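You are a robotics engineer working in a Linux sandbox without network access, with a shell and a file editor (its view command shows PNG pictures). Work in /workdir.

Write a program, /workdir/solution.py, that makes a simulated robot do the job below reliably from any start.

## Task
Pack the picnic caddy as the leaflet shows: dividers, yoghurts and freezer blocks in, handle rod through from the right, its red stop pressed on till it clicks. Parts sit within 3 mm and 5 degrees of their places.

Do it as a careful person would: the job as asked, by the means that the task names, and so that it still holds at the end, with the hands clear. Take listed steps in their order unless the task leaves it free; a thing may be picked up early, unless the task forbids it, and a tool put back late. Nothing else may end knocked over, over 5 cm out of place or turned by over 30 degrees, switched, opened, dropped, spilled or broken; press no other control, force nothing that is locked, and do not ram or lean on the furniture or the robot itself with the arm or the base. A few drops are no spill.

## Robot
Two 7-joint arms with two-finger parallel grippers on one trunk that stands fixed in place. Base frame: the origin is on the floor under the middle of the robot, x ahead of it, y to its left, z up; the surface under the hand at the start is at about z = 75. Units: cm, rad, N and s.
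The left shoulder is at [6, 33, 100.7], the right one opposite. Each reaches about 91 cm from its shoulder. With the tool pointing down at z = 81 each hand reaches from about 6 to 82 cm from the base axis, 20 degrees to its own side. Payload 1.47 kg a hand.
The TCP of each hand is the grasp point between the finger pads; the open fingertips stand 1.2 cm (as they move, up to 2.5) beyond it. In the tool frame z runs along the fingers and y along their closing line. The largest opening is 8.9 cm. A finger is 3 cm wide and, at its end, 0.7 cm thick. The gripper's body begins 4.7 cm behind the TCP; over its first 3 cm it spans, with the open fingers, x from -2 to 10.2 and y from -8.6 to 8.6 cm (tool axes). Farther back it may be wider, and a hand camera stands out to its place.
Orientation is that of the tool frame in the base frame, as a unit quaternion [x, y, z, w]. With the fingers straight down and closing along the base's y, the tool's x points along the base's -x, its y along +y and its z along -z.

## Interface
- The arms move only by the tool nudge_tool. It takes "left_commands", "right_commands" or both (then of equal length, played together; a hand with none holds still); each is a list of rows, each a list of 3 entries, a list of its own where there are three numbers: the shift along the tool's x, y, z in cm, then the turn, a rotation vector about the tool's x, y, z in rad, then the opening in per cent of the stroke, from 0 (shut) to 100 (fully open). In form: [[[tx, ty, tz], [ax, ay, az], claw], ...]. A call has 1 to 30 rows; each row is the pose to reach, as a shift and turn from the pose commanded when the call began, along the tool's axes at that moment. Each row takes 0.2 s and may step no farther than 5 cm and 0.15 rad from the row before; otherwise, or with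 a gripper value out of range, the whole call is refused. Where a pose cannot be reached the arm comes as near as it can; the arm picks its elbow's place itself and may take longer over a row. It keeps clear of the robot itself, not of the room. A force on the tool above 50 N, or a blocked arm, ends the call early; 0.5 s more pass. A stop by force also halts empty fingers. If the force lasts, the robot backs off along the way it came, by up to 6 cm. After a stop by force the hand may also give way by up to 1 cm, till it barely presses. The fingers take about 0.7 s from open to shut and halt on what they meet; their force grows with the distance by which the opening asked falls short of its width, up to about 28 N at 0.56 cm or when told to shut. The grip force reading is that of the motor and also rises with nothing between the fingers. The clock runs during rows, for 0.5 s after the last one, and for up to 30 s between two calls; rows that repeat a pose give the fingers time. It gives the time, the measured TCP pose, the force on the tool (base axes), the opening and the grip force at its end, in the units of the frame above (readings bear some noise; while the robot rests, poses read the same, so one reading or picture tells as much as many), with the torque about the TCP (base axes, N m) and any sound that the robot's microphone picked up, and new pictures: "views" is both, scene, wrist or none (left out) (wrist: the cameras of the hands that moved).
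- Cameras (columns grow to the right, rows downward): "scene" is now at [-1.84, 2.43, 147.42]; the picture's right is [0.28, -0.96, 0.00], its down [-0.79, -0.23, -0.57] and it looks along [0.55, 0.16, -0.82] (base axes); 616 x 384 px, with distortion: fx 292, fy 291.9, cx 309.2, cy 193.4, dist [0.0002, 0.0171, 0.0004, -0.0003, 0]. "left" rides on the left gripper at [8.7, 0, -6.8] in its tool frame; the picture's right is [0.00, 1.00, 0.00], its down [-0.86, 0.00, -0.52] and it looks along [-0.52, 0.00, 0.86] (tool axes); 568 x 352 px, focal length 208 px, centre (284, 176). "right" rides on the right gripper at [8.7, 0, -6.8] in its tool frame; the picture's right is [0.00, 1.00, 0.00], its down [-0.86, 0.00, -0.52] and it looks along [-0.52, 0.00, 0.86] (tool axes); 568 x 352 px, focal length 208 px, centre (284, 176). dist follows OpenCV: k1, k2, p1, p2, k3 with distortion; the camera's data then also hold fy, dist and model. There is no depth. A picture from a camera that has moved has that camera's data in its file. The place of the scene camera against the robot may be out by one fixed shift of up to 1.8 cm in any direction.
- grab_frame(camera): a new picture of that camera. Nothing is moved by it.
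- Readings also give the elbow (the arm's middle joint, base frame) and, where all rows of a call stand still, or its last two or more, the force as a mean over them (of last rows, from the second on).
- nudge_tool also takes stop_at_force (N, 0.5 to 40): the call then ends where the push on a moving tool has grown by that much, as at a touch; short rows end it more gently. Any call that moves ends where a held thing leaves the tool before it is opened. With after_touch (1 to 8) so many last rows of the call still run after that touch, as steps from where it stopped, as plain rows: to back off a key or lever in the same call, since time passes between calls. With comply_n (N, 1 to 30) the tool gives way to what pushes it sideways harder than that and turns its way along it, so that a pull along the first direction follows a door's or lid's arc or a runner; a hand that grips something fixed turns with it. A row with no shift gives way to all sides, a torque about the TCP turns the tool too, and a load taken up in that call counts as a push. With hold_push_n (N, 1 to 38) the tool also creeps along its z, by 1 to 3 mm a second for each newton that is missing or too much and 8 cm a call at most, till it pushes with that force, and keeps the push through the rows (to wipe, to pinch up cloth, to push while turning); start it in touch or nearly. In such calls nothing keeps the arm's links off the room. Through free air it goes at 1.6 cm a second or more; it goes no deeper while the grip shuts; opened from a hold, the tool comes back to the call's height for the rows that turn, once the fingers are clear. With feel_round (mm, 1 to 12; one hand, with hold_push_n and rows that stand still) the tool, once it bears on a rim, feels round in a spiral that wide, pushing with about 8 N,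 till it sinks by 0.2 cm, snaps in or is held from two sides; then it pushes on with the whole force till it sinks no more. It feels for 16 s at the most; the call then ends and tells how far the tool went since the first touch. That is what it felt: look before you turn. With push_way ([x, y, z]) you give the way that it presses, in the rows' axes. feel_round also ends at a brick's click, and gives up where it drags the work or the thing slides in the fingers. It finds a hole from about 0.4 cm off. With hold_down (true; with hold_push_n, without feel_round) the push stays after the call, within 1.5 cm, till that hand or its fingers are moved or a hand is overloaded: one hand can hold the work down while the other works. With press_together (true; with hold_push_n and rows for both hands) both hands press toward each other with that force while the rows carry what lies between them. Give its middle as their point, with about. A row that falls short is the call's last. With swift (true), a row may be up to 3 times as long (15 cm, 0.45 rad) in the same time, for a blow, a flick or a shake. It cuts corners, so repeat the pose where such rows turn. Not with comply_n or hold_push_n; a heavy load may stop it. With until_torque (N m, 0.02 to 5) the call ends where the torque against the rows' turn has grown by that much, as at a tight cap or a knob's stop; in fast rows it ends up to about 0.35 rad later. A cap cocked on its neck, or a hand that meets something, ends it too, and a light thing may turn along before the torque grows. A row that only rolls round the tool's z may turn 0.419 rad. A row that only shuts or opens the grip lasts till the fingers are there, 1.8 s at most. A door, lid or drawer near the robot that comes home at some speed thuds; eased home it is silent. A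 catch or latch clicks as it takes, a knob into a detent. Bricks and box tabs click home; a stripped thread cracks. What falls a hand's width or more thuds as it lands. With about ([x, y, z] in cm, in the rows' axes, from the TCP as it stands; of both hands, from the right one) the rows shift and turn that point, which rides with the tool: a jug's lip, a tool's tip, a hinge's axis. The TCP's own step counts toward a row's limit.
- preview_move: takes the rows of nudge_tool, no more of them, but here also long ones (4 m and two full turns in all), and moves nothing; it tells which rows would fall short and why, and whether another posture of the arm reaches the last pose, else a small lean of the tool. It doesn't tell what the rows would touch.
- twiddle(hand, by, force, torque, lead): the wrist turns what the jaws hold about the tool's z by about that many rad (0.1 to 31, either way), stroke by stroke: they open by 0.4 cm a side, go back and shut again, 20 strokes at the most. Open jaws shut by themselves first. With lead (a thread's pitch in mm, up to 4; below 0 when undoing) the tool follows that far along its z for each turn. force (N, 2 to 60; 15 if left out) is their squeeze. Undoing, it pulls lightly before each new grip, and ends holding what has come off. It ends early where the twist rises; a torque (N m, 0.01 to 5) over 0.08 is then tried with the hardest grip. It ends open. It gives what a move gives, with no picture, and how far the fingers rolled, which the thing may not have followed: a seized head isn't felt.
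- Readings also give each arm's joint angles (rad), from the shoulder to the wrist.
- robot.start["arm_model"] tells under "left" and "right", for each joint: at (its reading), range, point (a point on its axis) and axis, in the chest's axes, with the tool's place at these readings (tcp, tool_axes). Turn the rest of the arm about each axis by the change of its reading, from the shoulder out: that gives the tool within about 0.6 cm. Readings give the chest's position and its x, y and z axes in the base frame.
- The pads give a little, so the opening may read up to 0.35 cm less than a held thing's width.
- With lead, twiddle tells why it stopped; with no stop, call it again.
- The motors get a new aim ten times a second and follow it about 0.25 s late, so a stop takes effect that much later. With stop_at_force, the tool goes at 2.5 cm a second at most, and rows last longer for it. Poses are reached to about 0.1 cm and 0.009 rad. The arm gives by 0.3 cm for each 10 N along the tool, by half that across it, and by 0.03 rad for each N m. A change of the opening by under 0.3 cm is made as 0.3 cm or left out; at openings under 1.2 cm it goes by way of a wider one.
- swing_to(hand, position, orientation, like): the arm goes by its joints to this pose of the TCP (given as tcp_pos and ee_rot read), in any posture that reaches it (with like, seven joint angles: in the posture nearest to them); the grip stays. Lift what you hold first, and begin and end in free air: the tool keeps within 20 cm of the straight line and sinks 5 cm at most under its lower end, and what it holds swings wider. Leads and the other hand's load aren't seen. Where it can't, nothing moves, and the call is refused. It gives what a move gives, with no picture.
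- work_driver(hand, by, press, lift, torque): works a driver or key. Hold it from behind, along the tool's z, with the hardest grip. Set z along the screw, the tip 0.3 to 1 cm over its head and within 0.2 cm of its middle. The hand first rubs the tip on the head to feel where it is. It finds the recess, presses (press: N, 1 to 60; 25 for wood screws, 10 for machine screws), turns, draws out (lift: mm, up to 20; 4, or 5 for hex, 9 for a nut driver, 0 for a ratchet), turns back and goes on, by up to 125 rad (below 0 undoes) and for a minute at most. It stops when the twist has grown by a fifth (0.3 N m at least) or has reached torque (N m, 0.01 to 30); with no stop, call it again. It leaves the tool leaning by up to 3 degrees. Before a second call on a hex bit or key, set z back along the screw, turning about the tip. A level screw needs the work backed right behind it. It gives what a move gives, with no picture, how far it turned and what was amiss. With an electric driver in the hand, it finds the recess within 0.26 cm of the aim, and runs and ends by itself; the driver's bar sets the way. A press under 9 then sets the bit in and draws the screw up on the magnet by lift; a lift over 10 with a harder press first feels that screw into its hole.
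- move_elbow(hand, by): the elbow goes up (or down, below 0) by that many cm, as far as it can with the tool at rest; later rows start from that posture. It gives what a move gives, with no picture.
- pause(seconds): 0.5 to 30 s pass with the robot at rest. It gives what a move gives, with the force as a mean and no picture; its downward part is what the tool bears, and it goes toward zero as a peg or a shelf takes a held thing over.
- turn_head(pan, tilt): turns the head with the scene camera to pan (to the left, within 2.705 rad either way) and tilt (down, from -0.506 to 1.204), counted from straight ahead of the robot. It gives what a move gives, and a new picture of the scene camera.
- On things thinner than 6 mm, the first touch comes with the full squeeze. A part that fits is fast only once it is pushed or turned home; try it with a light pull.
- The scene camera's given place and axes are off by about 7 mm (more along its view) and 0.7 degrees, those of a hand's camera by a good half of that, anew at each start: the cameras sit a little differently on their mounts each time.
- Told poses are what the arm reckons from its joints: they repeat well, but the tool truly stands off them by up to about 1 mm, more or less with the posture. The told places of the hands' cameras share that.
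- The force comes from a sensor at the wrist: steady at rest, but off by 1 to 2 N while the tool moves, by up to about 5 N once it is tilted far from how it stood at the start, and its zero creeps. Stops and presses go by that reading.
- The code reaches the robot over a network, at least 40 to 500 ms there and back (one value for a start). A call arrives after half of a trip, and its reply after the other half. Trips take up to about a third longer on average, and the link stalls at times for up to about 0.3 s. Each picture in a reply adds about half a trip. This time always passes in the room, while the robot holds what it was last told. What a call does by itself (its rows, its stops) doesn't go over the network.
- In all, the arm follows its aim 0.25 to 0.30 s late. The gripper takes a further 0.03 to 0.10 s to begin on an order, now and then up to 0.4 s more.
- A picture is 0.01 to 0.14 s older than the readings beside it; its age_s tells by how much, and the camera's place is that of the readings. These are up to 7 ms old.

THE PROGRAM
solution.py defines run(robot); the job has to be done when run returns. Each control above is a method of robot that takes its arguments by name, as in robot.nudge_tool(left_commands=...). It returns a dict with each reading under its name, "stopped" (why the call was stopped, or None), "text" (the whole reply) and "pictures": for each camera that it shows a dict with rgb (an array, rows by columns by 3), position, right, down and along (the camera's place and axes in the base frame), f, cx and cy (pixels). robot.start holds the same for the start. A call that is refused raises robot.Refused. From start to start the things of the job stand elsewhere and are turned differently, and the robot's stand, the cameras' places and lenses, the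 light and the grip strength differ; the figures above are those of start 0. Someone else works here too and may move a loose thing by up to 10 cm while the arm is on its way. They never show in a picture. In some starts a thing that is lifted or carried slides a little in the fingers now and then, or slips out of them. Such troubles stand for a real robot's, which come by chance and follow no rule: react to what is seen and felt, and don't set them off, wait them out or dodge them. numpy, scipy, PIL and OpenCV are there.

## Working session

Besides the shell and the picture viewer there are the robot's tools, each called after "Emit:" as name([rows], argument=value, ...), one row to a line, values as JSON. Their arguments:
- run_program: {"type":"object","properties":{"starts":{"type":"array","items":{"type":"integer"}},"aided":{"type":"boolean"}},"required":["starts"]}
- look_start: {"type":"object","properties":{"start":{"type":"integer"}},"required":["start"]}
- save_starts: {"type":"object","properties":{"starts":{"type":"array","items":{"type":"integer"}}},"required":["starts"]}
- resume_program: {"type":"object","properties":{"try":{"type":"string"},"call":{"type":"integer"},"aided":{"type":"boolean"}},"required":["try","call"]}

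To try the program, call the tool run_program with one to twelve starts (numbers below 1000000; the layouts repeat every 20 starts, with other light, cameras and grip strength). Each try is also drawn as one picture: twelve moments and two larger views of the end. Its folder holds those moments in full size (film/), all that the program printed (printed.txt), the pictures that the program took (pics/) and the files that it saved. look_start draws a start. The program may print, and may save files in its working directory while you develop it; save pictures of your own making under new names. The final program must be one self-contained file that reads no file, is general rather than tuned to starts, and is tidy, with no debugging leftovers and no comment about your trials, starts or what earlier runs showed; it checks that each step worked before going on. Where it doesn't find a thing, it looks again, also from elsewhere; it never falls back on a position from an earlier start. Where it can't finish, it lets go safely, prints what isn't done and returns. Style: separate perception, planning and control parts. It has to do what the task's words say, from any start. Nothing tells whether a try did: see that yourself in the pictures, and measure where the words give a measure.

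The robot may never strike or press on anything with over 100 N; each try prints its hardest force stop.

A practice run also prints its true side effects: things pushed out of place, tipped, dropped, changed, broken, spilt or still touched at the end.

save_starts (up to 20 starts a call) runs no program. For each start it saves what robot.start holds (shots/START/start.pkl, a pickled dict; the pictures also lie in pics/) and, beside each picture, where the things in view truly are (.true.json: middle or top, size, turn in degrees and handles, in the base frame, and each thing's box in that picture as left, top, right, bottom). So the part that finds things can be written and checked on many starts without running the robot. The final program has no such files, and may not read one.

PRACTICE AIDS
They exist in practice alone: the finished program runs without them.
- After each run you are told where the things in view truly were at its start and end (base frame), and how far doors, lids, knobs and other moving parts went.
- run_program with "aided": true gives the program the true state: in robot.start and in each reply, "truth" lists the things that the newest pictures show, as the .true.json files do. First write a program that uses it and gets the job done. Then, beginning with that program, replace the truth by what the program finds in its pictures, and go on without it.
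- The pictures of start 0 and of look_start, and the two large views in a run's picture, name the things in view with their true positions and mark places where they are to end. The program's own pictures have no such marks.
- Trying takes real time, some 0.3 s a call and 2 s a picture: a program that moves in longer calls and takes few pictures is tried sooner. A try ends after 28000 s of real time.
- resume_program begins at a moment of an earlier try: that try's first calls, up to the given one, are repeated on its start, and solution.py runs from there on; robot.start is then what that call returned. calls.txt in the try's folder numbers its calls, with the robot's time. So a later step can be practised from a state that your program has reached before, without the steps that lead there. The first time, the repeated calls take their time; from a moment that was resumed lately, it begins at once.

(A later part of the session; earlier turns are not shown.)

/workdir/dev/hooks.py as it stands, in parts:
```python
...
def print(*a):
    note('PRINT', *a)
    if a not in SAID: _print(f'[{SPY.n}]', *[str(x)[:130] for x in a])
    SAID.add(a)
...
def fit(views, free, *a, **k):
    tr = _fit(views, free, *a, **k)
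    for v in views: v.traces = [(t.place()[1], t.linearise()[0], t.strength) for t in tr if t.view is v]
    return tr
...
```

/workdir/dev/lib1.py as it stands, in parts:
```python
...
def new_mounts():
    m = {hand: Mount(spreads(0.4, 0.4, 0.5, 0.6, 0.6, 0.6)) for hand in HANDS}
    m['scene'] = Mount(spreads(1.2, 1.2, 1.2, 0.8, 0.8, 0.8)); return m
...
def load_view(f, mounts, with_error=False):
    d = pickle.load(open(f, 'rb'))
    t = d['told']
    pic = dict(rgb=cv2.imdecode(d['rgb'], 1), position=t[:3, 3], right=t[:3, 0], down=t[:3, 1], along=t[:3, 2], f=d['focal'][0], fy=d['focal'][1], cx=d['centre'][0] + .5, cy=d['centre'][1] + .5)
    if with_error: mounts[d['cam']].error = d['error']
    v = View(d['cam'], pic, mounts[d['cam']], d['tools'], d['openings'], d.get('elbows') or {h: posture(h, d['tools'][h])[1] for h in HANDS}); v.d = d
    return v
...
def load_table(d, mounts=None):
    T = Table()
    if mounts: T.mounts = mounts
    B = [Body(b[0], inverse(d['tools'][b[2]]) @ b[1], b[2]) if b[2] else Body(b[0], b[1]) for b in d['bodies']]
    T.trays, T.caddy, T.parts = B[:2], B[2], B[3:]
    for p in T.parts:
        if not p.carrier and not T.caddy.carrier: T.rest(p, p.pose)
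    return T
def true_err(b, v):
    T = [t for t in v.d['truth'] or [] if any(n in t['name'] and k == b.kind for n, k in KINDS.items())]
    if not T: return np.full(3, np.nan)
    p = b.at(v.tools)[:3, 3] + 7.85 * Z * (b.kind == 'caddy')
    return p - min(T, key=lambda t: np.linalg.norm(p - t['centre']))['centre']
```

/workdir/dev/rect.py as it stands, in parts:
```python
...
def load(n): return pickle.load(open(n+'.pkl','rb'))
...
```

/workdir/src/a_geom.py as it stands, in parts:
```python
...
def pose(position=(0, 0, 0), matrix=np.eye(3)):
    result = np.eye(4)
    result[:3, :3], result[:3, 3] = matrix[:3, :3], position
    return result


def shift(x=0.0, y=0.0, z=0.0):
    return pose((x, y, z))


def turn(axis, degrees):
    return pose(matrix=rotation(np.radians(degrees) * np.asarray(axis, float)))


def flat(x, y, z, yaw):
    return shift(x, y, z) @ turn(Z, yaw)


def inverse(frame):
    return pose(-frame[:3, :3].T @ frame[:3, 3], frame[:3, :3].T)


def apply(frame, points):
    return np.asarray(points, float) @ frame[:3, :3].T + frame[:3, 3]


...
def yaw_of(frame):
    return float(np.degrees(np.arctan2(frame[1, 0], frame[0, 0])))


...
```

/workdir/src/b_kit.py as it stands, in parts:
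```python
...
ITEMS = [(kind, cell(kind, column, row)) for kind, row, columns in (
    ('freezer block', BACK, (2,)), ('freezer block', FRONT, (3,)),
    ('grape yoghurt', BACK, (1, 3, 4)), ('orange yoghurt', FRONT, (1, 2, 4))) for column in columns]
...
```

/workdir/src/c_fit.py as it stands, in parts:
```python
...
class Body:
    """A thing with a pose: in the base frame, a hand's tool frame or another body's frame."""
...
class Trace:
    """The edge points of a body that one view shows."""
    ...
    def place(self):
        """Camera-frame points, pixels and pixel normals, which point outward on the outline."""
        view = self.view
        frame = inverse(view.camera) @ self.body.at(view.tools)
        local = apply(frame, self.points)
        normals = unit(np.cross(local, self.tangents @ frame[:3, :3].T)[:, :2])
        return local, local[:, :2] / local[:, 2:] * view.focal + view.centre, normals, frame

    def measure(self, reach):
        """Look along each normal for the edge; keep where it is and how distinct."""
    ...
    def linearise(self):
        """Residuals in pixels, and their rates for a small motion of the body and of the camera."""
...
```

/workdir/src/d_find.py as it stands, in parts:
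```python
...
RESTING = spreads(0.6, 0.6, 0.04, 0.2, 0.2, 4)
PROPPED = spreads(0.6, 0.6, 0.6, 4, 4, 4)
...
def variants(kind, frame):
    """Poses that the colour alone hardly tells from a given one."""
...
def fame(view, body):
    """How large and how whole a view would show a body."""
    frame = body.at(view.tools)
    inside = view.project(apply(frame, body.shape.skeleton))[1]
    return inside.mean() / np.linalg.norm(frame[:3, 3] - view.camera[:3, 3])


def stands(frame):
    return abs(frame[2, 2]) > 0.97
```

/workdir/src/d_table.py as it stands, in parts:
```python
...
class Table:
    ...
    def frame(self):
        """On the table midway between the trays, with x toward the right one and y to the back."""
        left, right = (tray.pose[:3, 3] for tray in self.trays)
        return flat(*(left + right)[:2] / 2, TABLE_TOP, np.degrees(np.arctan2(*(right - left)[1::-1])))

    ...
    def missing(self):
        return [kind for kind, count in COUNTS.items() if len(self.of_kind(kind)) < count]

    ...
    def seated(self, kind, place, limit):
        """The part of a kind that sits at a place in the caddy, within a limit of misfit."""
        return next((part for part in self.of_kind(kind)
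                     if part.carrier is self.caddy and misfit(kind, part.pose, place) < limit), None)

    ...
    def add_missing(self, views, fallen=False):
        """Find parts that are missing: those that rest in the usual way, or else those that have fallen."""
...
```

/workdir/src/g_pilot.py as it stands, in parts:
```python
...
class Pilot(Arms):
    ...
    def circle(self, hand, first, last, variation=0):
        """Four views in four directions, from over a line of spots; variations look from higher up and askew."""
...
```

```bash
cd /workdir; cat dev/mont.py | head -20; ls runs/021_start13/o02[1-3]*; cat src/c_fit.py
```

```text
import sys
from PIL import Image
# usage: mont.py out cols scale rot files...
out,cols,sc,rot=sys.argv[1],int(sys.argv[2]),float(sys.argv[3]),int(sys.argv[4]); fs=sys.argv[5:]
ims=[Image.open(f).convert('RGB') for f in fs]
ims=[i.rotate(rot) if i.size==(568,352) else i for i in ims]
w=int(max(i.size[0] for i in ims)*sc);h=int(max(i.size[1] for i in ims)*sc)
W=Image.new('RGB',(w*cols,h*((len(ims)+cols-1)//cols)))
for k,i in enumerate(ims): W.paste(i.resize((int(i.size[0]*sc),int(i.size[1]*sc)),Image.BICUBIC),(w*(k%cols),h*(k//cols)))
W.save(out)
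runs/021_start13/o0215.jpg
runs/021_start13/o0216.jpg
runs/021_start13/o0217.jpg
runs/021_start13/o0219.jpg
runs/021_start13/o0221.jpg
runs/021_start13/o0223.jpg
runs/021_start13/o0225.jpg
runs/021_start13/o0228.jpg
runs/021_start13/o0236.jpg
runs/021_start13/o0237.jpg
runs/021_start13/o0238.jpg
runs/021_start13/o0239.jpg

# ======================================================================================
# Perception: cameras and model fitting
# ======================================================================================

HANDS = ('left', 'right')
OPPONENT = np.array([[0.33, 0.34, 0.33], [0.8, -0.8, 0.0], [0.4, 0.4, -0.8]], 'f4')

# Hue and its tolerance, then the least and the greatest depth of colour, against the table's white.
TINTS = {
    'tray': (150, 30, 0.07, 0.28),
    'caddy': (-63, 9, 0.27, 0.75),
    'label': (-130, 30, 0.14, 1.0),
    'short divider': (-72, 10, 0.14, 0.40),
    'long divider': (-72, 10, 0.14, 0.40),
    'freezer block': (148, 16, 0.28, 2.0),
    'grape yoghurt': (24, 38, 0.14, 2.0),
    'orange yoghurt': (-57, 15, 0.22, 2.0),
    'rod': (-43, 12, 0.22, 0.65),
    'stop': (-6, 12, 0.5, 2.0),
}


class Mount:
    """What is known of one camera: the error of its told place, and its colour cast."""

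    def __init__(self, spread):
        self.error = np.eye(4)
        self.spread = np.array(spread, float)
        self.gains = np.ones(3, 'f4')


class View:
    """One picture, with the camera's pose and the state of both hands."""

    def __init__(self, name, picture, mount, tools, openings, elbows):
        self.name, self.mount, self.tools = name, mount, tools
        self.rgb = np.asarray(picture['rgb'])
        axes = np.array([picture[key] for key in ('right', 'down', 'along')], float).T
        self.told = pose(picture['position'], Rotation.from_matrix(axes).as_matrix())
        self.focal = np.array([picture['f'], picture.get('fy', picture['f'])], float)
        self.centre = np.array([picture['cx'], picture['cy']], float) - 0.5
        if picture.get('dist') is not None:
            lens = np.array([[self.focal[0], 0, self.centre[0]], [0, self.focal[1], self.centre[1]], [0, 0, 1]])
            self.rgb = cv2.undistort(self.rgb, lens, np.array(picture['dist'], float))
        self.size = np.array(self.rgb.shape[1::-1])
        self.colours = self.rgb.astype('f4') @ OPPONENT.T
        self.wobble, self.likenesses = np.eye(4), {}
        self.arms = [(arm_solids(tools[hand], openings[hand], elbows[hand], hand != name), tools[hand])
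                     for hand in HANDS]

    @property
    def camera(self):
        return self.told @ self.mount.error @ self.wobble

    def project(self, points):
        """Pixels of points in the base frame, and whether they fall inside the picture."""
        local = apply(inverse(self.camera), points)
        pixels = local[..., :2] / np.maximum(local[..., 2:], 0.1) * self.focal + self.centre
        inside = (local[..., 2] > 1) & ((pixels > 3) & (pixels < self.size - 4)).all(-1)
        return pixels, inside

    def rays(self, pixels):
        local = (np.asarray(pixels, float) - self.centre) / self.focal
        return np.concatenate([local, np.ones_like(local[..., :1])], -1) @ self.camera[:3, :3].T

    def likeness(self, kind):
        """How much each pixel has the colour of a kind of thing, from 0 to 1."""
        if kind not in self.likenesses:
            logs = np.log(cv2.GaussianBlur(self.rgb.astype('f4'), (0, 0), 0.7) * self.mount.gains + 12)
            red, blue = logs[..., 0] - logs[..., 1], logs[..., 2] - logs[..., 1]
            hue, tolerance, least, greatest = TINTS[kind]
            depth = np.hypot(red, blue)
            margins = ((tolerance - np.abs(wrap(np.degrees(np.arctan2(blue, red)) - hue))) / 6,
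                       (depth - least) / 0.05, (greatest - depth) / 0.1)
            self.likenesses[kind] = np.clip(np.minimum.reduce(margins) + 0.5, 0, 1)
        return self.likenesses[kind]

    def on_level(self, pixels, height):
        """Where the pixels' rays meet a horizontal plane."""
        rays, eye = self.rays(pixels), self.camera[:3, 3]
        return eye + rays * ((height - eye[2]) / np.minimum(rays[..., 2:], -1e-3))


class Body:
    """A thing with a pose: in the base frame, a hand's tool frame or another body's frame."""

    def __init__(self, kind, frame, carrier=None):
        self.kind, self.shape, self.pose, self.carrier = kind, SHAPES[kind], frame, carrier
        self.support, self.tint, self.shown, self.origin = 0.0, 0.0, False, frame

    def at(self, tools=None):
        """The pose in the base frame, with the hands at these poses."""
        if self.carrier in HANDS:
            return tools[self.carrier] @ self.pose
        return self.carrier.at(tools) @ self.pose if self.carrier else self.pose

    def stiffness(self, spread):
        """Inverse covariance in the body's axes, of a spread in its carrier's axes.

        A held body turns about the pads, any other about its own origin. A round one keeps its spin.
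        """
        pivot = PAD_MIDDLE if self.carrier in HANDS else self.pose[:3, 3]
        rates = adjoint(shift(*-pivot) @ self.pose) / spread[:, None]
        return rates.T @ rates + np.diag([0, 0, 0, 0, 0, 1e7 * bool(self.shape.profile)])


def sample(image, pixels, method=cv2.INTER_LINEAR):
    pixels = pixels.astype('f4')
    return cv2.remap(image, pixels[..., 0], pixels[..., 1], method)


def holder(body):
    """The hand that carries a body, if any."""
    return holder(body.carrier) if isinstance(body.carrier, Body) else body.carrier


def hidden(view, points, others, margin=0.08):
    """Which points in the base frame lie behind an arm or one of the bodies."""
    result = np.zeros(len(points), bool)
    eye = view.camera[:3, 3]
    for solids, frame in view.arms + [(body.shape, body.at(view.tools)) for body in others]:
        back = inverse(frame)
        local_eye, local = apply(back, eye), apply(back, points)
        near = ~result & solids.may_block(local_eye, local)
        if near.any():
            result[near] = solids.blocks(local_eye, local[near], margin)
    return result


class Trace:
    """The edge points of a body that one view shows."""

    def __init__(self, view, body, others):
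        self.view, self.body = view, body
        frame, eye = body.at(view.tools), view.camera[:3, 3]
        local_eye = apply(inverse(frame), eye)
        points, tangents = body.shape.edges(local_eye)
        keep = view.project(apply(frame, points))[1]
        keep[keep] = ~body.shape.blocks(local_eye, points[keep])
        points, tangents = points[keep], tangents[keep]
        rays = points - local_eye
        sideways = unit(np.cross(rays, tangents)) * np.linalg.norm(rays, axis=1)[:, None] / view.focal[0]
        keep = np.abs((unit(rays) * tangents).sum(1)) < 0.97
        for offset in (-2, 2):
            keep &= ~hidden(view, apply(frame, points + offset * sideways), others, 0.3)
        covered = [body.shape.blocks(local_eye, local_eye + 3 * (rays + offset * sideways), 0.0)
                   for offset in (-0.7, 0.7)]
        tangents = np.where((covered[1] & ~covered[0])[:, None], -tangents, tangents)
        self.points, self.tangents = points[keep], tangents[keep]
        self.outline = (covered[0] != covered[1])[keep]

    def place(self):
        """Camera-frame points, pixels and pixel normals, which point outward on the outline."""
        view = self.view
        frame = inverse(view.camera) @ self.body.at(view.tools)
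        local = apply(frame, self.points)
        normals = unit(np.cross(local, self.tangents @ frame[:3, :3].T)[:, :2])
        return local, local[:, :2] / local[:, 2:] * view.focal + view.centre, normals, frame

    def measure(self, reach):
        """Look along each normal for the edge; keep where it is and how distinct."""
        _, pixels, normals, _ = self.place()
        step = 0.5 if reach < 5 else 1.0
        offsets = np.arange(-np.ceil(reach / step) - 2, np.ceil(reach / step) + 3) * step
        along = normals[:, ::-1] * [1, -1]
        profile = 0
        for tap in (-1.2, 0, 1.2):
            at = ((pixels + tap * along)[:, None] + offsets[:, None] * normals[:, None]).astype('f4')
            profile = profile + cv2.remap(self.view.colours, at[..., 0], at[..., 1], cv2.INTER_CUBIC,
                                          borderMode=cv2.BORDER_REPLICATE) / 3
        slope = np.linalg.norm(profile[:, 2:] - profile[:, :-2], axis=2) / (2 * step)
        before, middle, after = slope[:, :-2], slope[:, 1:-1], slope[:, 2:]
        peaks = np.where((middle >= before) & (middle > after), middle, 0)
        best = (peaks * np.exp(-0.5 * (offsets[2:-2] / (0.6 * reach)) ** 2)).argmax(1)
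        a, b, c = (values[np.arange(len(best)), best] for values in (before, peaks, after))
        found = offsets[2:-2][best] + step * np.clip(0.5 * (a - c) / np.minimum(a - 2 * b + c, -1e-6), -0.5, 0.5)
        self.targets = pixels + found[:, None] * normals
        self.strength = b ** 2 / (b ** 2 + 8.0 ** 2)

    def linearise(self):
        """Residuals in pixels, and their rates for a small motion of the body and of the camera."""
        local, pixels, normals, frame = self.place()
        lateral = normals * self.view.focal / local[:, 2:]
        rate = np.c_[lateral, -(lateral * local[:, :2]).sum(1) / local[:, 2]]
        turned = rate @ frame[:3, :3]
        return (((self.targets - pixels) * normals).sum(1),
                np.c_[turned, np.cross(self.points, turned)], -np.c_[rate, np.cross(local, rate)])


def spreads(x, y, z, about_x, about_y, about_z):
    return np.array([x, y, z, *np.radians([about_x, about_y, about_z])])


VIEW_WOBBLE = spreads(0.05, 0.05, 0.05, 0.1, 0.1, 0.1)
LEAST_SUPPORT, AMPLE_SUPPORT = 0.55, 0.92


def fit(views, free, others=(), mounts=(), reaches=(4, 3, 2, 2, 1.5)):
    """Move bodies, and camera mounts, till the bodies' edges lie on those in the views.

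    free maps each body to how far it may be from its present pose, along and about its
    carrier's axes. Each body's support becomes the share of its outline that was found in place,
    or less where its colour is lacking.
    """
    slots = ([(body, 'pose', body.stiffness(spread)) for body, spread in free.items()]
             + [(mount, 'error', np.diag(mount.spread ** -2)) for mount in mounts]
             + [(view, 'wobble', np.diag(VIEW_WOBBLE ** -2)) for view in views])
    index = {id(owner): np.arange(6 * i, 6 * i + 6) for i, (owner, _, _) in enumerate(slots)}
    for view in views:
        view.wobble = np.eye(4)
    origins = [np.eye(4) if field == 'error' else getattr(owner, field) for owner, field, _ in slots]
    stiffness = block_diag(*[block for _, _, block in slots])
    everything = list(dict.fromkeys([*free, *others]))
    for reach in reaches:
        traces = [Trace(view, body, [other for other in everything if other is not body])
                  for view in views for body in free]
        traces = [trace for trace in traces if len(trace.points) > 3]
        for trace in traces:
            trace.measure(reach)
        for scale in (0.6 * reach, 0.3 * reach, 0.25 * reach):
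            strays = [inverse(origin) @ getattr(owner, field) for origin, (owner, field, _) in zip(origins, slots)]
            matrix = stiffness.copy()
            vector = -stiffness @ np.concatenate([np.r_[stray[:3, 3], rotvec(stray)] for stray in strays])
            for trace in traces:
                residual, by_body, by_camera = trace.linearise()
                weight = trace.strength * np.where(trace.outline, 1.0, 0.4) / (1 + (residual / scale) ** 2)
                terms = [(trace.body, by_body), (trace.view, by_camera), (trace.view.mount, by_camera),
                         (trace.body.carrier, by_body @ adjoint(inverse(trace.body.pose)))]
                columns = np.concatenate([index[id(owner)] for owner, _ in terms if id(owner) in index])
                rates = np.hstack([rate for owner, rate in terms if id(owner) in index])
                matrix[np.ix_(columns, columns)] += rates.T @ (weight[:, None] * rates)
                vector[columns] += rates.T @ (weight * residual)
            for (owner, field, _), step in zip(slots, np.linalg.solve(matrix, vector).reshape(-1, 6)):
                setattr(owner, field, getattr(owner, field) @ pose(step[:3], rotation(step[3:])))
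    for body in free:
        own = [trace for trace in traces if trace.body is body]
        body.tint, body.shown = tint(own), sum(trace.outline.sum() for trace in own) > 20
        body.support = support(own) * min(1.0, 0.4 + 4 * body.tint)
    return traces


def runs_lengthwise(shape, tangents):
    return np.abs(tangents[:, np.argmax(shape.high - shape.low)]) > 0.8


def tint(traces):
    """The share of the pixels just inside an outline that have the body's colour."""
    total, count = 0.0, 1e-6
    for trace in traces:
        _, pixels, normals, _ = trace.place()
        total += sample(trace.view.likeness(trace.body.kind), (pixels - 2 * normals)[None])[0] @ trace.outline
        count += trace.outline.sum()
    return float(total / count)


def support(traces):
    """The share of an outline that was found in place.

    Its ends count as much as its long sides, and each view about as much as any other.
    """
    total, weight = 0.0, 1e-6
    for trace in traces:
        hits = (np.abs(trace.linearise()[0]) < 1.0) & (trace.strength > 0.15)
        lengthwise = runs_lengthwise(trace.body.shape, trace.tangents)
        for group in (hits[trace.outline & lengthwise], hits[trace.outline & ~lengthwise]):
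            total += group.sum() / (len(group) + 15)
            weight += len(group) / (len(group) + 15)
    return float(total / weight)


def merit(body):
    """How well a fitted body's outline and colour agree with the views; standing on its head is less likely."""
    return body.support + 0.5 * body.tint - 0.05 * (body.pose[2, 2] < -0.9 and not holder(body))


def edge_maps(view, blur):
    """For each of eight directions, how distinct an edge across it lies within so many pixels."""
    colours = cv2.GaussianBlur(view.colours, (0, 0), 0.8)
    across, down = (cv2.Sobel(colours, -1, dx, 1 - dx, scale=0.125) for dx in (1, 0))
    whole = (across ** 2 + down ** 2).sum(2) + 1e-6
    maps = []
    for c, s, _ in ring(1, 0, 16)[:8]:
        share = ((c * across + s * down) ** 2).sum(2)
        maps.append(cv2.dilate((share / (share + 5.0 ** 2) * (share / whole) ** 3).astype('f4'),
                               np.ones((2 * blur + 1,) * 2)))
    return np.array(maps)


def scan(views, body, others, count=3):
    """The likeliest poses of a body that slid and turned a little: on the table, or between the pads."""
    plane = shift(*PAD_MIDDLE) @ turn(X, 90) if body.carrier in HANDS else pose(body.pose[:3, 3])
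    in_plane = inverse(plane) @ body.pose
    radius = np.linalg.norm(apply(in_plane, body.shape.skeleton)[:, :2], axis=1).max()
    spins = body.shape.profile and abs(in_plane[2, 2]) > 0.95
    angles = np.linspace(-24, 24, 2 * round(1.7 * radius) + 1) if not spins else [0.0]
    slides = np.stack(np.meshgrid(*[np.linspace(-2, 2, 21)] * 2, [0], indexing='ij'), -1).reshape(-1, 3)
    scores = np.zeros((len(angles), len(slides)))
    for view in views:
        trace, frame = Trace(view, body, others), body.at(view.tools) @ inverse(in_plane)
        if trace.outline.sum() < 10:
            continue
        maps = edge_maps(view, int(np.ceil(0.1 * view.focal[0] / gap(frame, view.camera)[0])))
        points, tangents = trace.points[trace.outline], trace.tangents[trace.outline]
        lengthwise = runs_lengthwise(body.shape, tangents)
        weights = 1 / (np.where(lengthwise, lengthwise.sum(), (~lengthwise).sum()) + 15)
        for row, angle in zip(scores, angles):
            turned = frame @ turn(Z, angle) @ in_plane
            ways = view.project(apply(turned, points + 0.1 * tangents))[0] - view.project(apply(turned, points))[0]
            directions = np.round(np.arctan2(ways[:, 0], -ways[:, 1]) * 8 / np.pi).astype(int) % 8
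            pixels, inside = view.project(apply(turned, points) + (slides @ frame[:3, :3].T)[:, None])
            columns, lines = np.moveaxis(np.where(inside[..., None], pixels.round(), 0).astype(int), -1, 0)
            row += (maps[directions, lines, columns] * inside) @ weights
    scores = scores.reshape(len(angles), 21, 21)
    peaks = np.argwhere(scores >= maximum_filter(scores, 5))
    return [plane @ shift(*slides[21 * i + j]) @ turn(Z, angles[k]) @ in_plane
            for k, i, j in sorted(peaks, key=lambda peak: -scores[tuple(peak)])[:count]]


def apparent_shift(views, body, frame):
    """By how many pixels a body would move in the views, at the most, if it had another pose."""
    change = inverse(body.pose) @ frame
    points = [body.shape.low * Z, body.shape.high * Z] if body.shape.profile else np.vstack(body.shape.corners)
    shifts = [0.0]
    for view in views:
        (a, inside), (b, _) = (view.project(apply(body.at(view.tools) @ t, points)) for t in (np.eye(4), change))
        shifts += list(np.linalg.norm(a - b, axis=1)[inside])
    return max(shifts)


def try_around(views, body, origin, others, spread, margin):
    """Fit a body anew from the likeliest poses near one. A pose elsewhere has to look different, and better by a margin."""
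    first = body.pose
    fits = [(merit(body) + margin, body.pose, body.support, body.tint)]
    body.pose = origin
    for body.pose in scan(views, body, others):
        fit(views, {body: spread}, others, reaches=(4, 3, 2, 1.5))
        same = np.less(gap(first, body.pose), (0.5, 3)).all()
        if body.shown and (same or apparent_shift(views, body, first) > 3):
            fits.append((merit(body) + margin * same, body.pose, body.support, body.tint))
    _, body.pose, body.support, body.tint = max(fits, key=lambda option: option[0])
    body.shown = True
```

```bash
cd /workdir; d=runs/021_start13; python dev/mont.py /tmp/m.png 2 0.62 0 $d/o0219.jpg $d/o0223.jpg $d/o0228.jpg $d/o0237.jpg
```

```text
(no output)
```

View /tmp/m.png

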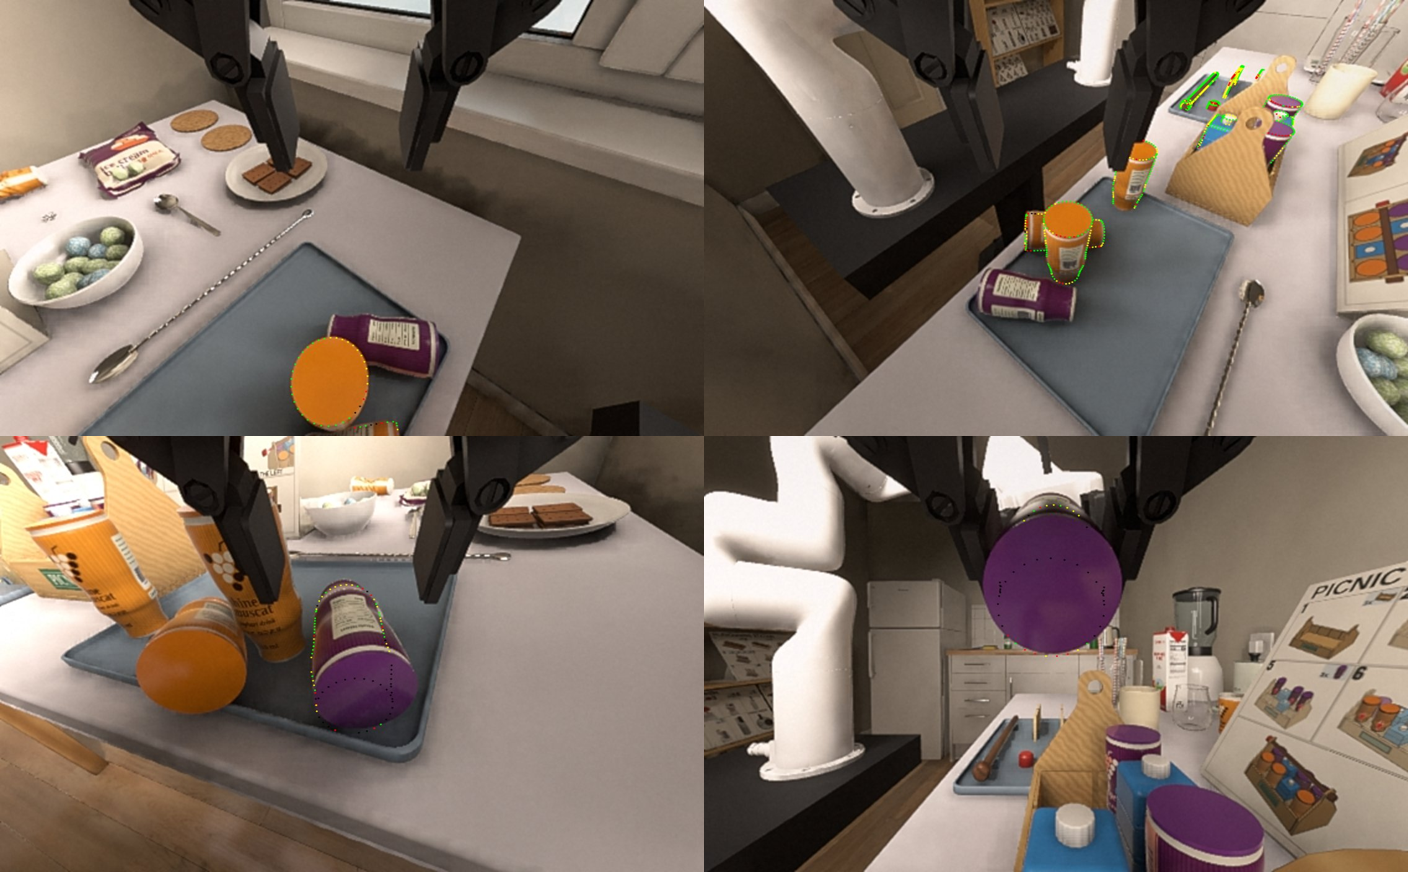

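```bash
cd /workdir; export OMP_NUM_THREADS=1 OPENBLAS_NUM_THREADS=1; cat > dev/k5.py <<'EOF'
exec(open('/workdir/dev/lib1.py').read())
run, kind = sys.argv[1], sys.argv[2]; ns = sys.argv[3:]
M = new_mounts()
V = [load_view(f'/workdir/runs/{run}/v{int(n):04d}.pkl', M, True) for n in ns]
for v in V: v.mount.gains = v.d['gains']
T = load_table(V[-1].d, M)
print(T.missing())
_bf = best_fit
def best_fit(kind, frame, views, known, spread):
    bodies = [Body(kind, variant) for variant in variants(kind, frame)]
    near = sorted(views, key=lambda view: -fame(view, bodies[0]))[:4]
    print('seed', frame[:3, 3], frame[:3, 2])
    for body in bodies:
        fit(near, {body: spread}, known, reaches=(8, 5, 3, 2)); a = body.support
        if not stands(body.pose): fit(near, {body: PROPPED}, known)
        print('    ', body.pose[:3, 3], body.pose[:3, 2], 's %.2f %.2f tint %.2f' % (a, body.support, body.tint), [true_err(body, v) for v in V if not np.isnan(true_err(body, v)[0])][-1])
    return _bf(kind, frame, views, known, spread)
n = len(T.parts)
T.add_missing(V); print('usual', [(p.kind, p.pose[:3, 3], p.support) for p in T.parts[n:]])
T.add_missing(V, True); print([(p.kind, p.pose[:3, 3], p.pose[:3, 2], p.support) for p in T.parts[n:]])
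EOF
python dev/k5.py 021_start13 grape 219 221 223 225;  python dev/k5.py 021_start13 grape 131 133 135 137
```

```text
['grape yoghurt']
seed [ 40.13 -33.73  80.3 ] [0. 0. 1.]
     [ 40.19 -33.72  80.28] [-0.  0.  1.] s 0.50 0.50 tint 0.33 [1.89 1.38 2.68]
seed [ 35.73 -36.93  80.3 ] [0. 0. 1.]
     [ 35.82 -36.63  80.3 ] [ 0. -0.  1.] s 0.40 0.40 tint 0.25 [-2.48 -1.53  2.7 ]
usual []
seed [ 37.73 -34.93  77.77] [0.98 0.21 0.  ]
     [ 37.92 -35.01  77.2 ] [ 0.94  0.31 -0.13] s 0.45 0.54 tint 0.43 [-0.38  0.09 -0.4 ]
     [ 38.06 -34.69  77.31] [-0.94 -0.33  0.09] s 0.55 0.63 tint 0.42 [-0.24  0.41 -0.29]
seed [ 40.13 -33.73  80.3 ] [0. 0. 1.]
     [ 40.38 -33.77  79.95] [-0.11  0.04  0.99] s 0.58 0.58 tint 0.35 [2.08 1.33 2.35]
seed [ 37.35 -34.92  77.23] [0.96 0.27 0.04]
     [ 37.93 -34.96  76.92] [ 0.93  0.35 -0.09] s 0.51 0.62 tint 0.50 [-0.37  0.14 -0.68]
     [ 38.07 -34.76  77.27] [-0.93 -0.37  0.05] s 0.51 0.61 tint 0.45 [-0.23  0.34 -0.33]
seed [ 40.49 -33.77  79.83] [ 0.13 -0.14  0.98]
     [ 40.53 -33.93  80.38] [ 0.07 -0.12  0.99] s 0.45 0.45 tint 0.31 [2.23 1.17 2.78]
[('grape yoghurt', array([ 37.93, -34.96,  76.92]), array([ 0.93,  0.35, -0.09]), 0.6177741452528481)]
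['grape yoghurt']
seed [ 41.73 -32.93  80.3 ] [0. 0. 1.]
     [ 41.53 -32.88  80.3 ] [0. 0. 1.] s 0.49 0.49 tint 0.29 [1.83 1.92 2.6 ]
seed [ 38.53 -35.33  80.3 ] [0. 0. 1.]
     [ 38.34 -35.19  80.31] [0. 0. 1.] s 0.27 0.27 tint 0.30 [-1.36 -0.39  2.61]
seed [ 36.93 -36.53  80.3 ] [0. 0. 1.]
     [ 36.92 -36.62  80.29] [-0. -0.  1.] s 0.34 0.34 tint 0.22 [-2.78 -1.82  2.59]
usual []
seed [ 39.33 -34.53  77.77] [0.91 0.41 0.  ]
     [ 39.36 -34.81  76.66] [ 0.86  0.5  -0.07] s 0.58 0.64 tint 0.53 [-0.34 -0.01 -1.04]
     [ 39.41 -34.52  77.14] [-0.88 -0.47 -0.02] s 0.52 0.61 tint 0.46 [-0.29  0.28 -0.56]
seed [ 42.13 -36.53  77.77] [-0.1   0.99  0.  ]
     [ 42.31 -36.86  77.49] [-0.13  0.99 -0.09] s 0.32 0.30 tint 0.23 [ 2.61 -2.06 -0.21]
     [ 42.44 -36.77  77.88] [ 0.18 -0.98 -0.08] s 0.30 0.32 tint 0.27 [ 2.74 -1.97  0.18]
seed [ 38.61 -34.96  77.4 ] [0.93 0.35 0.1 ]
     [ 38.29 -35.07  76.99] [ 0.91  0.4  -0.11] s 0.48 0.47 tint 0.37 [-1.41 -0.27 -0.71]
     [ 38.75 -34.69  77.64] [-0.92 -0.37 -0.1 ] s 0.48 0.52 tint 0.45 [-0.95  0.11 -0.06]
seed [ 41.78 -33.35  79.86] [0.18 0.07 0.98]
     [ 41.66 -33.09  79.81] [0.12 0.06 0.99] s 0.55 0.55 tint 0.25 [1.96 1.71 2.11]
[('grape yoghurt', array([ 39.36, -34.81,  76.66]), array([ 0.86,  0.5 , -0.07]), 0.6360452757782717)]
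```

```bash
cd /workdir; export OMP_NUM_THREADS=1 OPENBLAS_NUM_THREADS=1; cat > dev/k6.py <<'EOF'
exec(open('/workdir/dev/lib1.py').read())
run = sys.argv[1]; ns = sys.argv[2:]
M = new_mounts()
V = [load_view(f'/workdir/runs/{run}/v{int(n):04d}.pkl', M, True) for n in ns]
for v in V: v.mount.gains = v.d['gains']
T = load_table(V[-1].d, M)
t = [t for v in V for t in v.d['truth'] if 'grape' in t['name'] and t['tilt'] > 45][-1]; print(t)
for yaw in (15, 20, 25, 30):
  for flip in (0, 180):
    b = Body('grape yoghurt', shift(*t['centre']) @ turn(Z, yaw + flip) @ turn(Y, 88))
    fit(V, {b: RESTING}, T.bodies, reaches=(3, 2, 1.5)); s = b.support
    fit(V, {b: PROPPED}, T.bodies, reaches=(3, 2, 1.5))
    print(yaw, flip, b.pose[:3, 3] - t['centre'], b.pose[:3, 2], round(s, 2), round(b.support, 2), round(b.tint, 2))
    if yaw == 20 and flip == 180: keep = b
ims = []
for v in V:
    im = cv2.resize(v.rgb[..., ::-1], None, fx=4, fy=4, interpolation=cv2.INTER_CUBIC).copy()
    tr = Trace(v, keep, T.bodies)
    if len(tr.points) < 4: continue
    tr.measure(1.5)
    for p, e, st in zip(tr.place()[1], tr.linearise()[0], tr.strength):
        c = (255, 255, 255) if st < .15 else (0, 255, 0) if abs(e) < .5 else (0, 255, 255) if abs(e) < 1 else (0, 0, 255)
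        cv2.circle(im, tuple(np.round(((p + .5) * 4 - .5)).astype(int)), 2, c, -1)
    c = (tr.place()[1].mean(0) * 4).astype(int); im = cv2.copyMakeBorder(im, 400, 400, 400, 400, 0)
    ims.append(im[c[1] + 200:c[1] + 600, c[0] + 150:c[0] + 650])
while len(ims) < 4: ims.append(ims[0] * 0)
cv2.imwrite('/tmp/m.png', np.vstack([np.hstack(ims[:2]), np.hstack(ims[2:4])]))
EOF
python dev/k6.py 021_start13 219 221 223 225
```

```text
{'name': 'sealed grape yoghurt', 'centre': [38.3, -35.1, 77.6], 'size': [4.6, 4.6, 9.8], 'yaw': -64.0, 'tilt': 88, 'foot_top_z': [74.2, 81.0]}
15 0 [-0.09 -0.07 -0.2 ] [ 0.94  0.33 -0.02] 0.58 0.61 0.48
15 180 [-0.03  0.24 -0.11] [-0.95 -0.3   0.06] 0.58 0.61 0.34
20 0 [-0.12 -0.1  -0.36] [0.93 0.36 0.01] 0.64 0.67 0.5
20 180 [ 0.07  0.03 -0.24] [-0.9  -0.43  0.02] 0.69 0.75 0.55
25 0 [-0.01 -0.06 -0.36] [ 0.92  0.4  -0.01] 0.6 0.62 0.44
25 180 [ 0.05  0.03 -0.16] [-0.88 -0.48  0.03] 0.88 0.86 0.59
30 0 [-0.11  0.   -0.35] [ 0.85  0.53 -0.  ] 0.64 0.62 0.52
30 180 [ 0.05  0.03 -0.16] [-0.88 -0.48  0.03] 0.87 0.87 0.59
```

View /tmp/m.png

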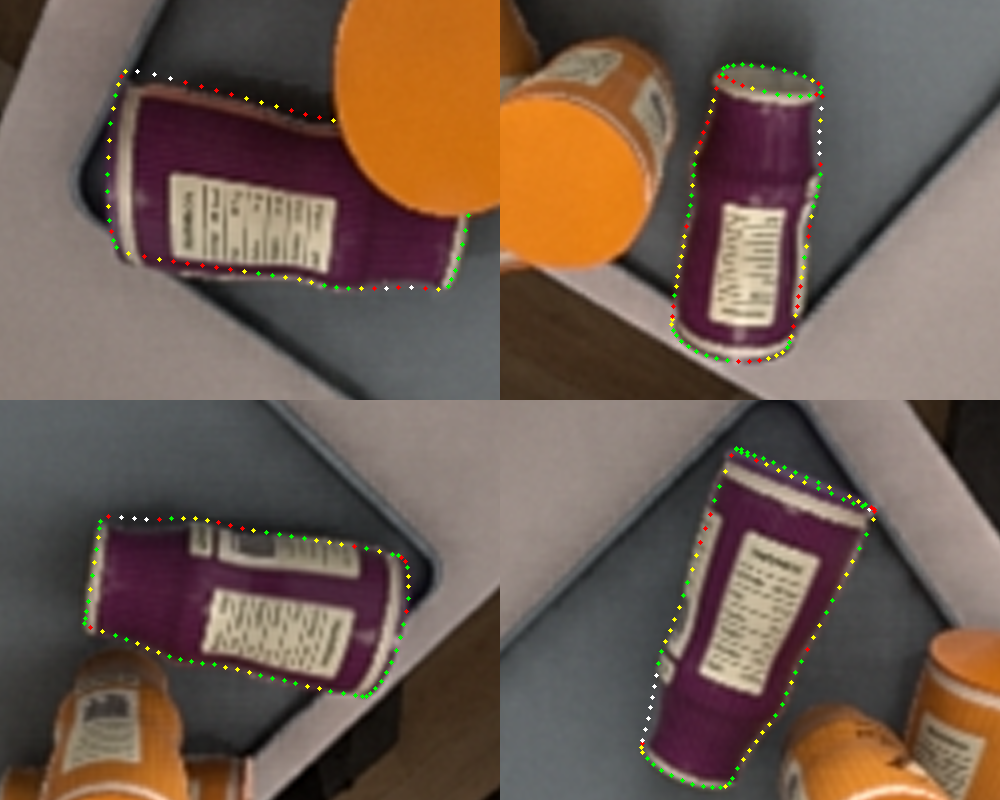

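```bash
cd /workdir; export OMP_NUM_THREADS=1 OPENBLAS_NUM_THREADS=1; cat > dev/final_err.py <<'EOF'
exec(open('/workdir/dev/lib1.py').read())
# offsets of items from their places: believed (last view) and by truth (caddy yaw taken from belief)
A = []; B = []
for run in sys.argv[1:]:
  for dd in sorted(glob.glob(f'/workdir/runs/{run}*')):
    fs = sorted(glob.glob(dd + '/v*.pkl'))
    if not fs: continue
    ds = [pickle.load(open(f, 'rb')) for f in fs[-30:]]
    T = load_table(ds[-1]); tru = [t for d in ds[-14:] for t in d['truth'] or []]
    C = [t for t in tru if 'picnic caddy' in t['name']]
    fr = flat(*C[-1]['centre'][:2], 75, yaw_of(T.caddy.pose)) if C else None
    a, b = [], []
    for kind, place in ITEMS:
        p = T.seated(kind, place, 4)
        a.append(np.linalg.norm((p.pose - place)[:2, 3]) if p else np.nan)
        c = [apply(inverse(fr), t['centre']) - place[:3, 3] for t in tru if kind in t['name']] if C else []
        c = [x for x in c if np.linalg.norm(x) < 1.5]
        b.append(np.linalg.norm(c[-1]) if c else np.nan)
    print(dd[-11:], np.array(a), np.array(b)); A += a; B += b
print(np.nanpercentile(A, [50, 90, 100]), np.nanpercentile(B, [50, 90, 100]))
EOF
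python dev/final_err.py 018 019 020; grep -c "plan\b" runs/020_start28/notes.txt; cat dev/k2.py
```

```text
/018_start1 [0.08 0.12 0.12 0.06 0.15 0.12 0.14 0.1 ] [0.1  0.14 0.11 0.1  0.1  0.11 0.13 0.11]
018_start14 [0.04 0.07 0.15 0.05 0.13 0.02 0.07 0.17] [0.1  0.08 0.13 0.09 0.04 0.06 0.06 0.15]
/019_start0 [0.05 0.14 0.14 0.08 0.17 0.1  0.04 0.07] [0.05 0.14 0.14 0.11 0.16 0.04 0.12 0.08]
/019_start2 [0.1  0.08 0.05 0.12 0.18 0.13 0.09 0.13] [0.1  0.08 0.01 0.09 0.26 0.1  0.05 0.1 ]
/019_start3 [ nan 0.03 0.06 0.16 0.11 0.06 0.15 0.12] [0.14 0.06 0.01 0.2  0.08 0.15 0.09 0.19]
/019_start4 [0.06 0.13 0.11 0.09 0.02 0.15 0.06 0.17] [0.09 0.06 0.07 0.12 0.04 0.09 0.13 0.07]
/019_start5 [0.11 0.13 0.05 0.13 0.03 0.09 0.16 0.12] [0.13 0.12 0.06 0.11 0.05 0.15 0.16 0.06]
/019_start6 [0.1  0.15 0.07 0.06 0.1  0.1  0.03 0.07] [0.18 0.14 0.07 0.03 0.09 0.12 0.1  0.16]
020_start27 [0.08 0.05 0.09 0.29  nan  nan  nan  nan] [0.15 0.12 0.18 0.15  nan  nan  nan  nan]
020_start28 [0.12 0.07 0.08 0.02 0.12 0.09 0.14 0.1 ] [0.12 0.14 0.11 0.02 0.15 0.1  0.08 0.13]
020_start29 [0.03 0.11 0.1  0.07 0.06 0.09 0.12 0.1 ] [0.07 0.08 0.11 0.05 0.13 0.16 0.13 0.01]
020_start30 [0.03 0.1  0.07 0.05 0.1  0.07 0.03 0.1 ] [0.1  0.08 0.13 0.05 0.14 0.15 0.05 0.11]
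020_start31 [0.13 0.12 0.02 0.04 0.08 0.13 0.04 0.1 ] [0.17 0.15 0.1  0.06 0.09 0.03 0.06 0.12]
020_start32 [0.03 0.14 0.07 0.08 0.08 0.13 0.04 0.09] [0.05 0.14 0.03 0.11 0.13 0.07 0.01 0.07]
[0.09 0.15 0.29] [0.1  0.15 0.26]
12
# regression: calibrate on the logged survey views
exec(open('/workdir/dev/lib1.py').read())
_choose=choose
def choose(ev,frames,views,known,count,spread):
    global best_fit
    L=[]; _b=best_fit
    def best_fit(*a):
        b=_b(*a); L.append(b); return b
    r=_choose(ev,frames,views,known,count,spread); best_fit=_b
    for b in L:
        e=np.abs(true_err(b,views[0])).max(); t=merit(b)+ev.score(b.pose)
        ST.append((b.kind,e<0.7,t,b in r))
    return r
def one(run):
    global ST; ST=[]
    fs=sorted(glob.glob(run+'/v*.pkl'))[:12]; T=Table(); V=[load_view(f,T.mounts) for f in fs]
    for v in V[:3]: balance_white(v)
    t0=time.time()
    try: T.calibrate(V[3:11],V[11])
    except Trouble as e: return f'{run} {e}'
    E=[(np.abs(true_err(b,V[0])).max(),b) for b in T.bodies[2:]]; w=max(E,key=lambda e:e[0])
    lo=min((s for s in ST if s[1]),key=lambda s:s[2]); mg=min([(min([t[2] for t in ST if t[0]==s[0] and t[1]]+[9])-s[2],s[0]) for s in ST if not s[1]]+[(9,'')]); hi=max([s for s in ST if not s[1]]+[('',0,0)],key=lambda s:s[2]); ws=min(T.bodies[2:],key=lambda b:b.support)
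    return f"{run[14:]} {T.missing()} worst {w[0]:.2f} {w[1].kind} | true min {lo[0][:6]} {lo[2]:.2f} false max {hi[0][:6]} {hi[2]:.2f} | margin {mg[0]:.2f} {mg[1]} {time.time()-t0:.0f}s"
if __name__=='__main__':
    import multiprocessing as mp
    cv2.setNumThreads(1)
    with mp.Pool(2) as p:
        for r in p.imap(one,sorted(sum((glob.glob(f'/workdir/runs/{a}*') for a in sys.argv[1:]),[]))): print(r,flush=True)
```

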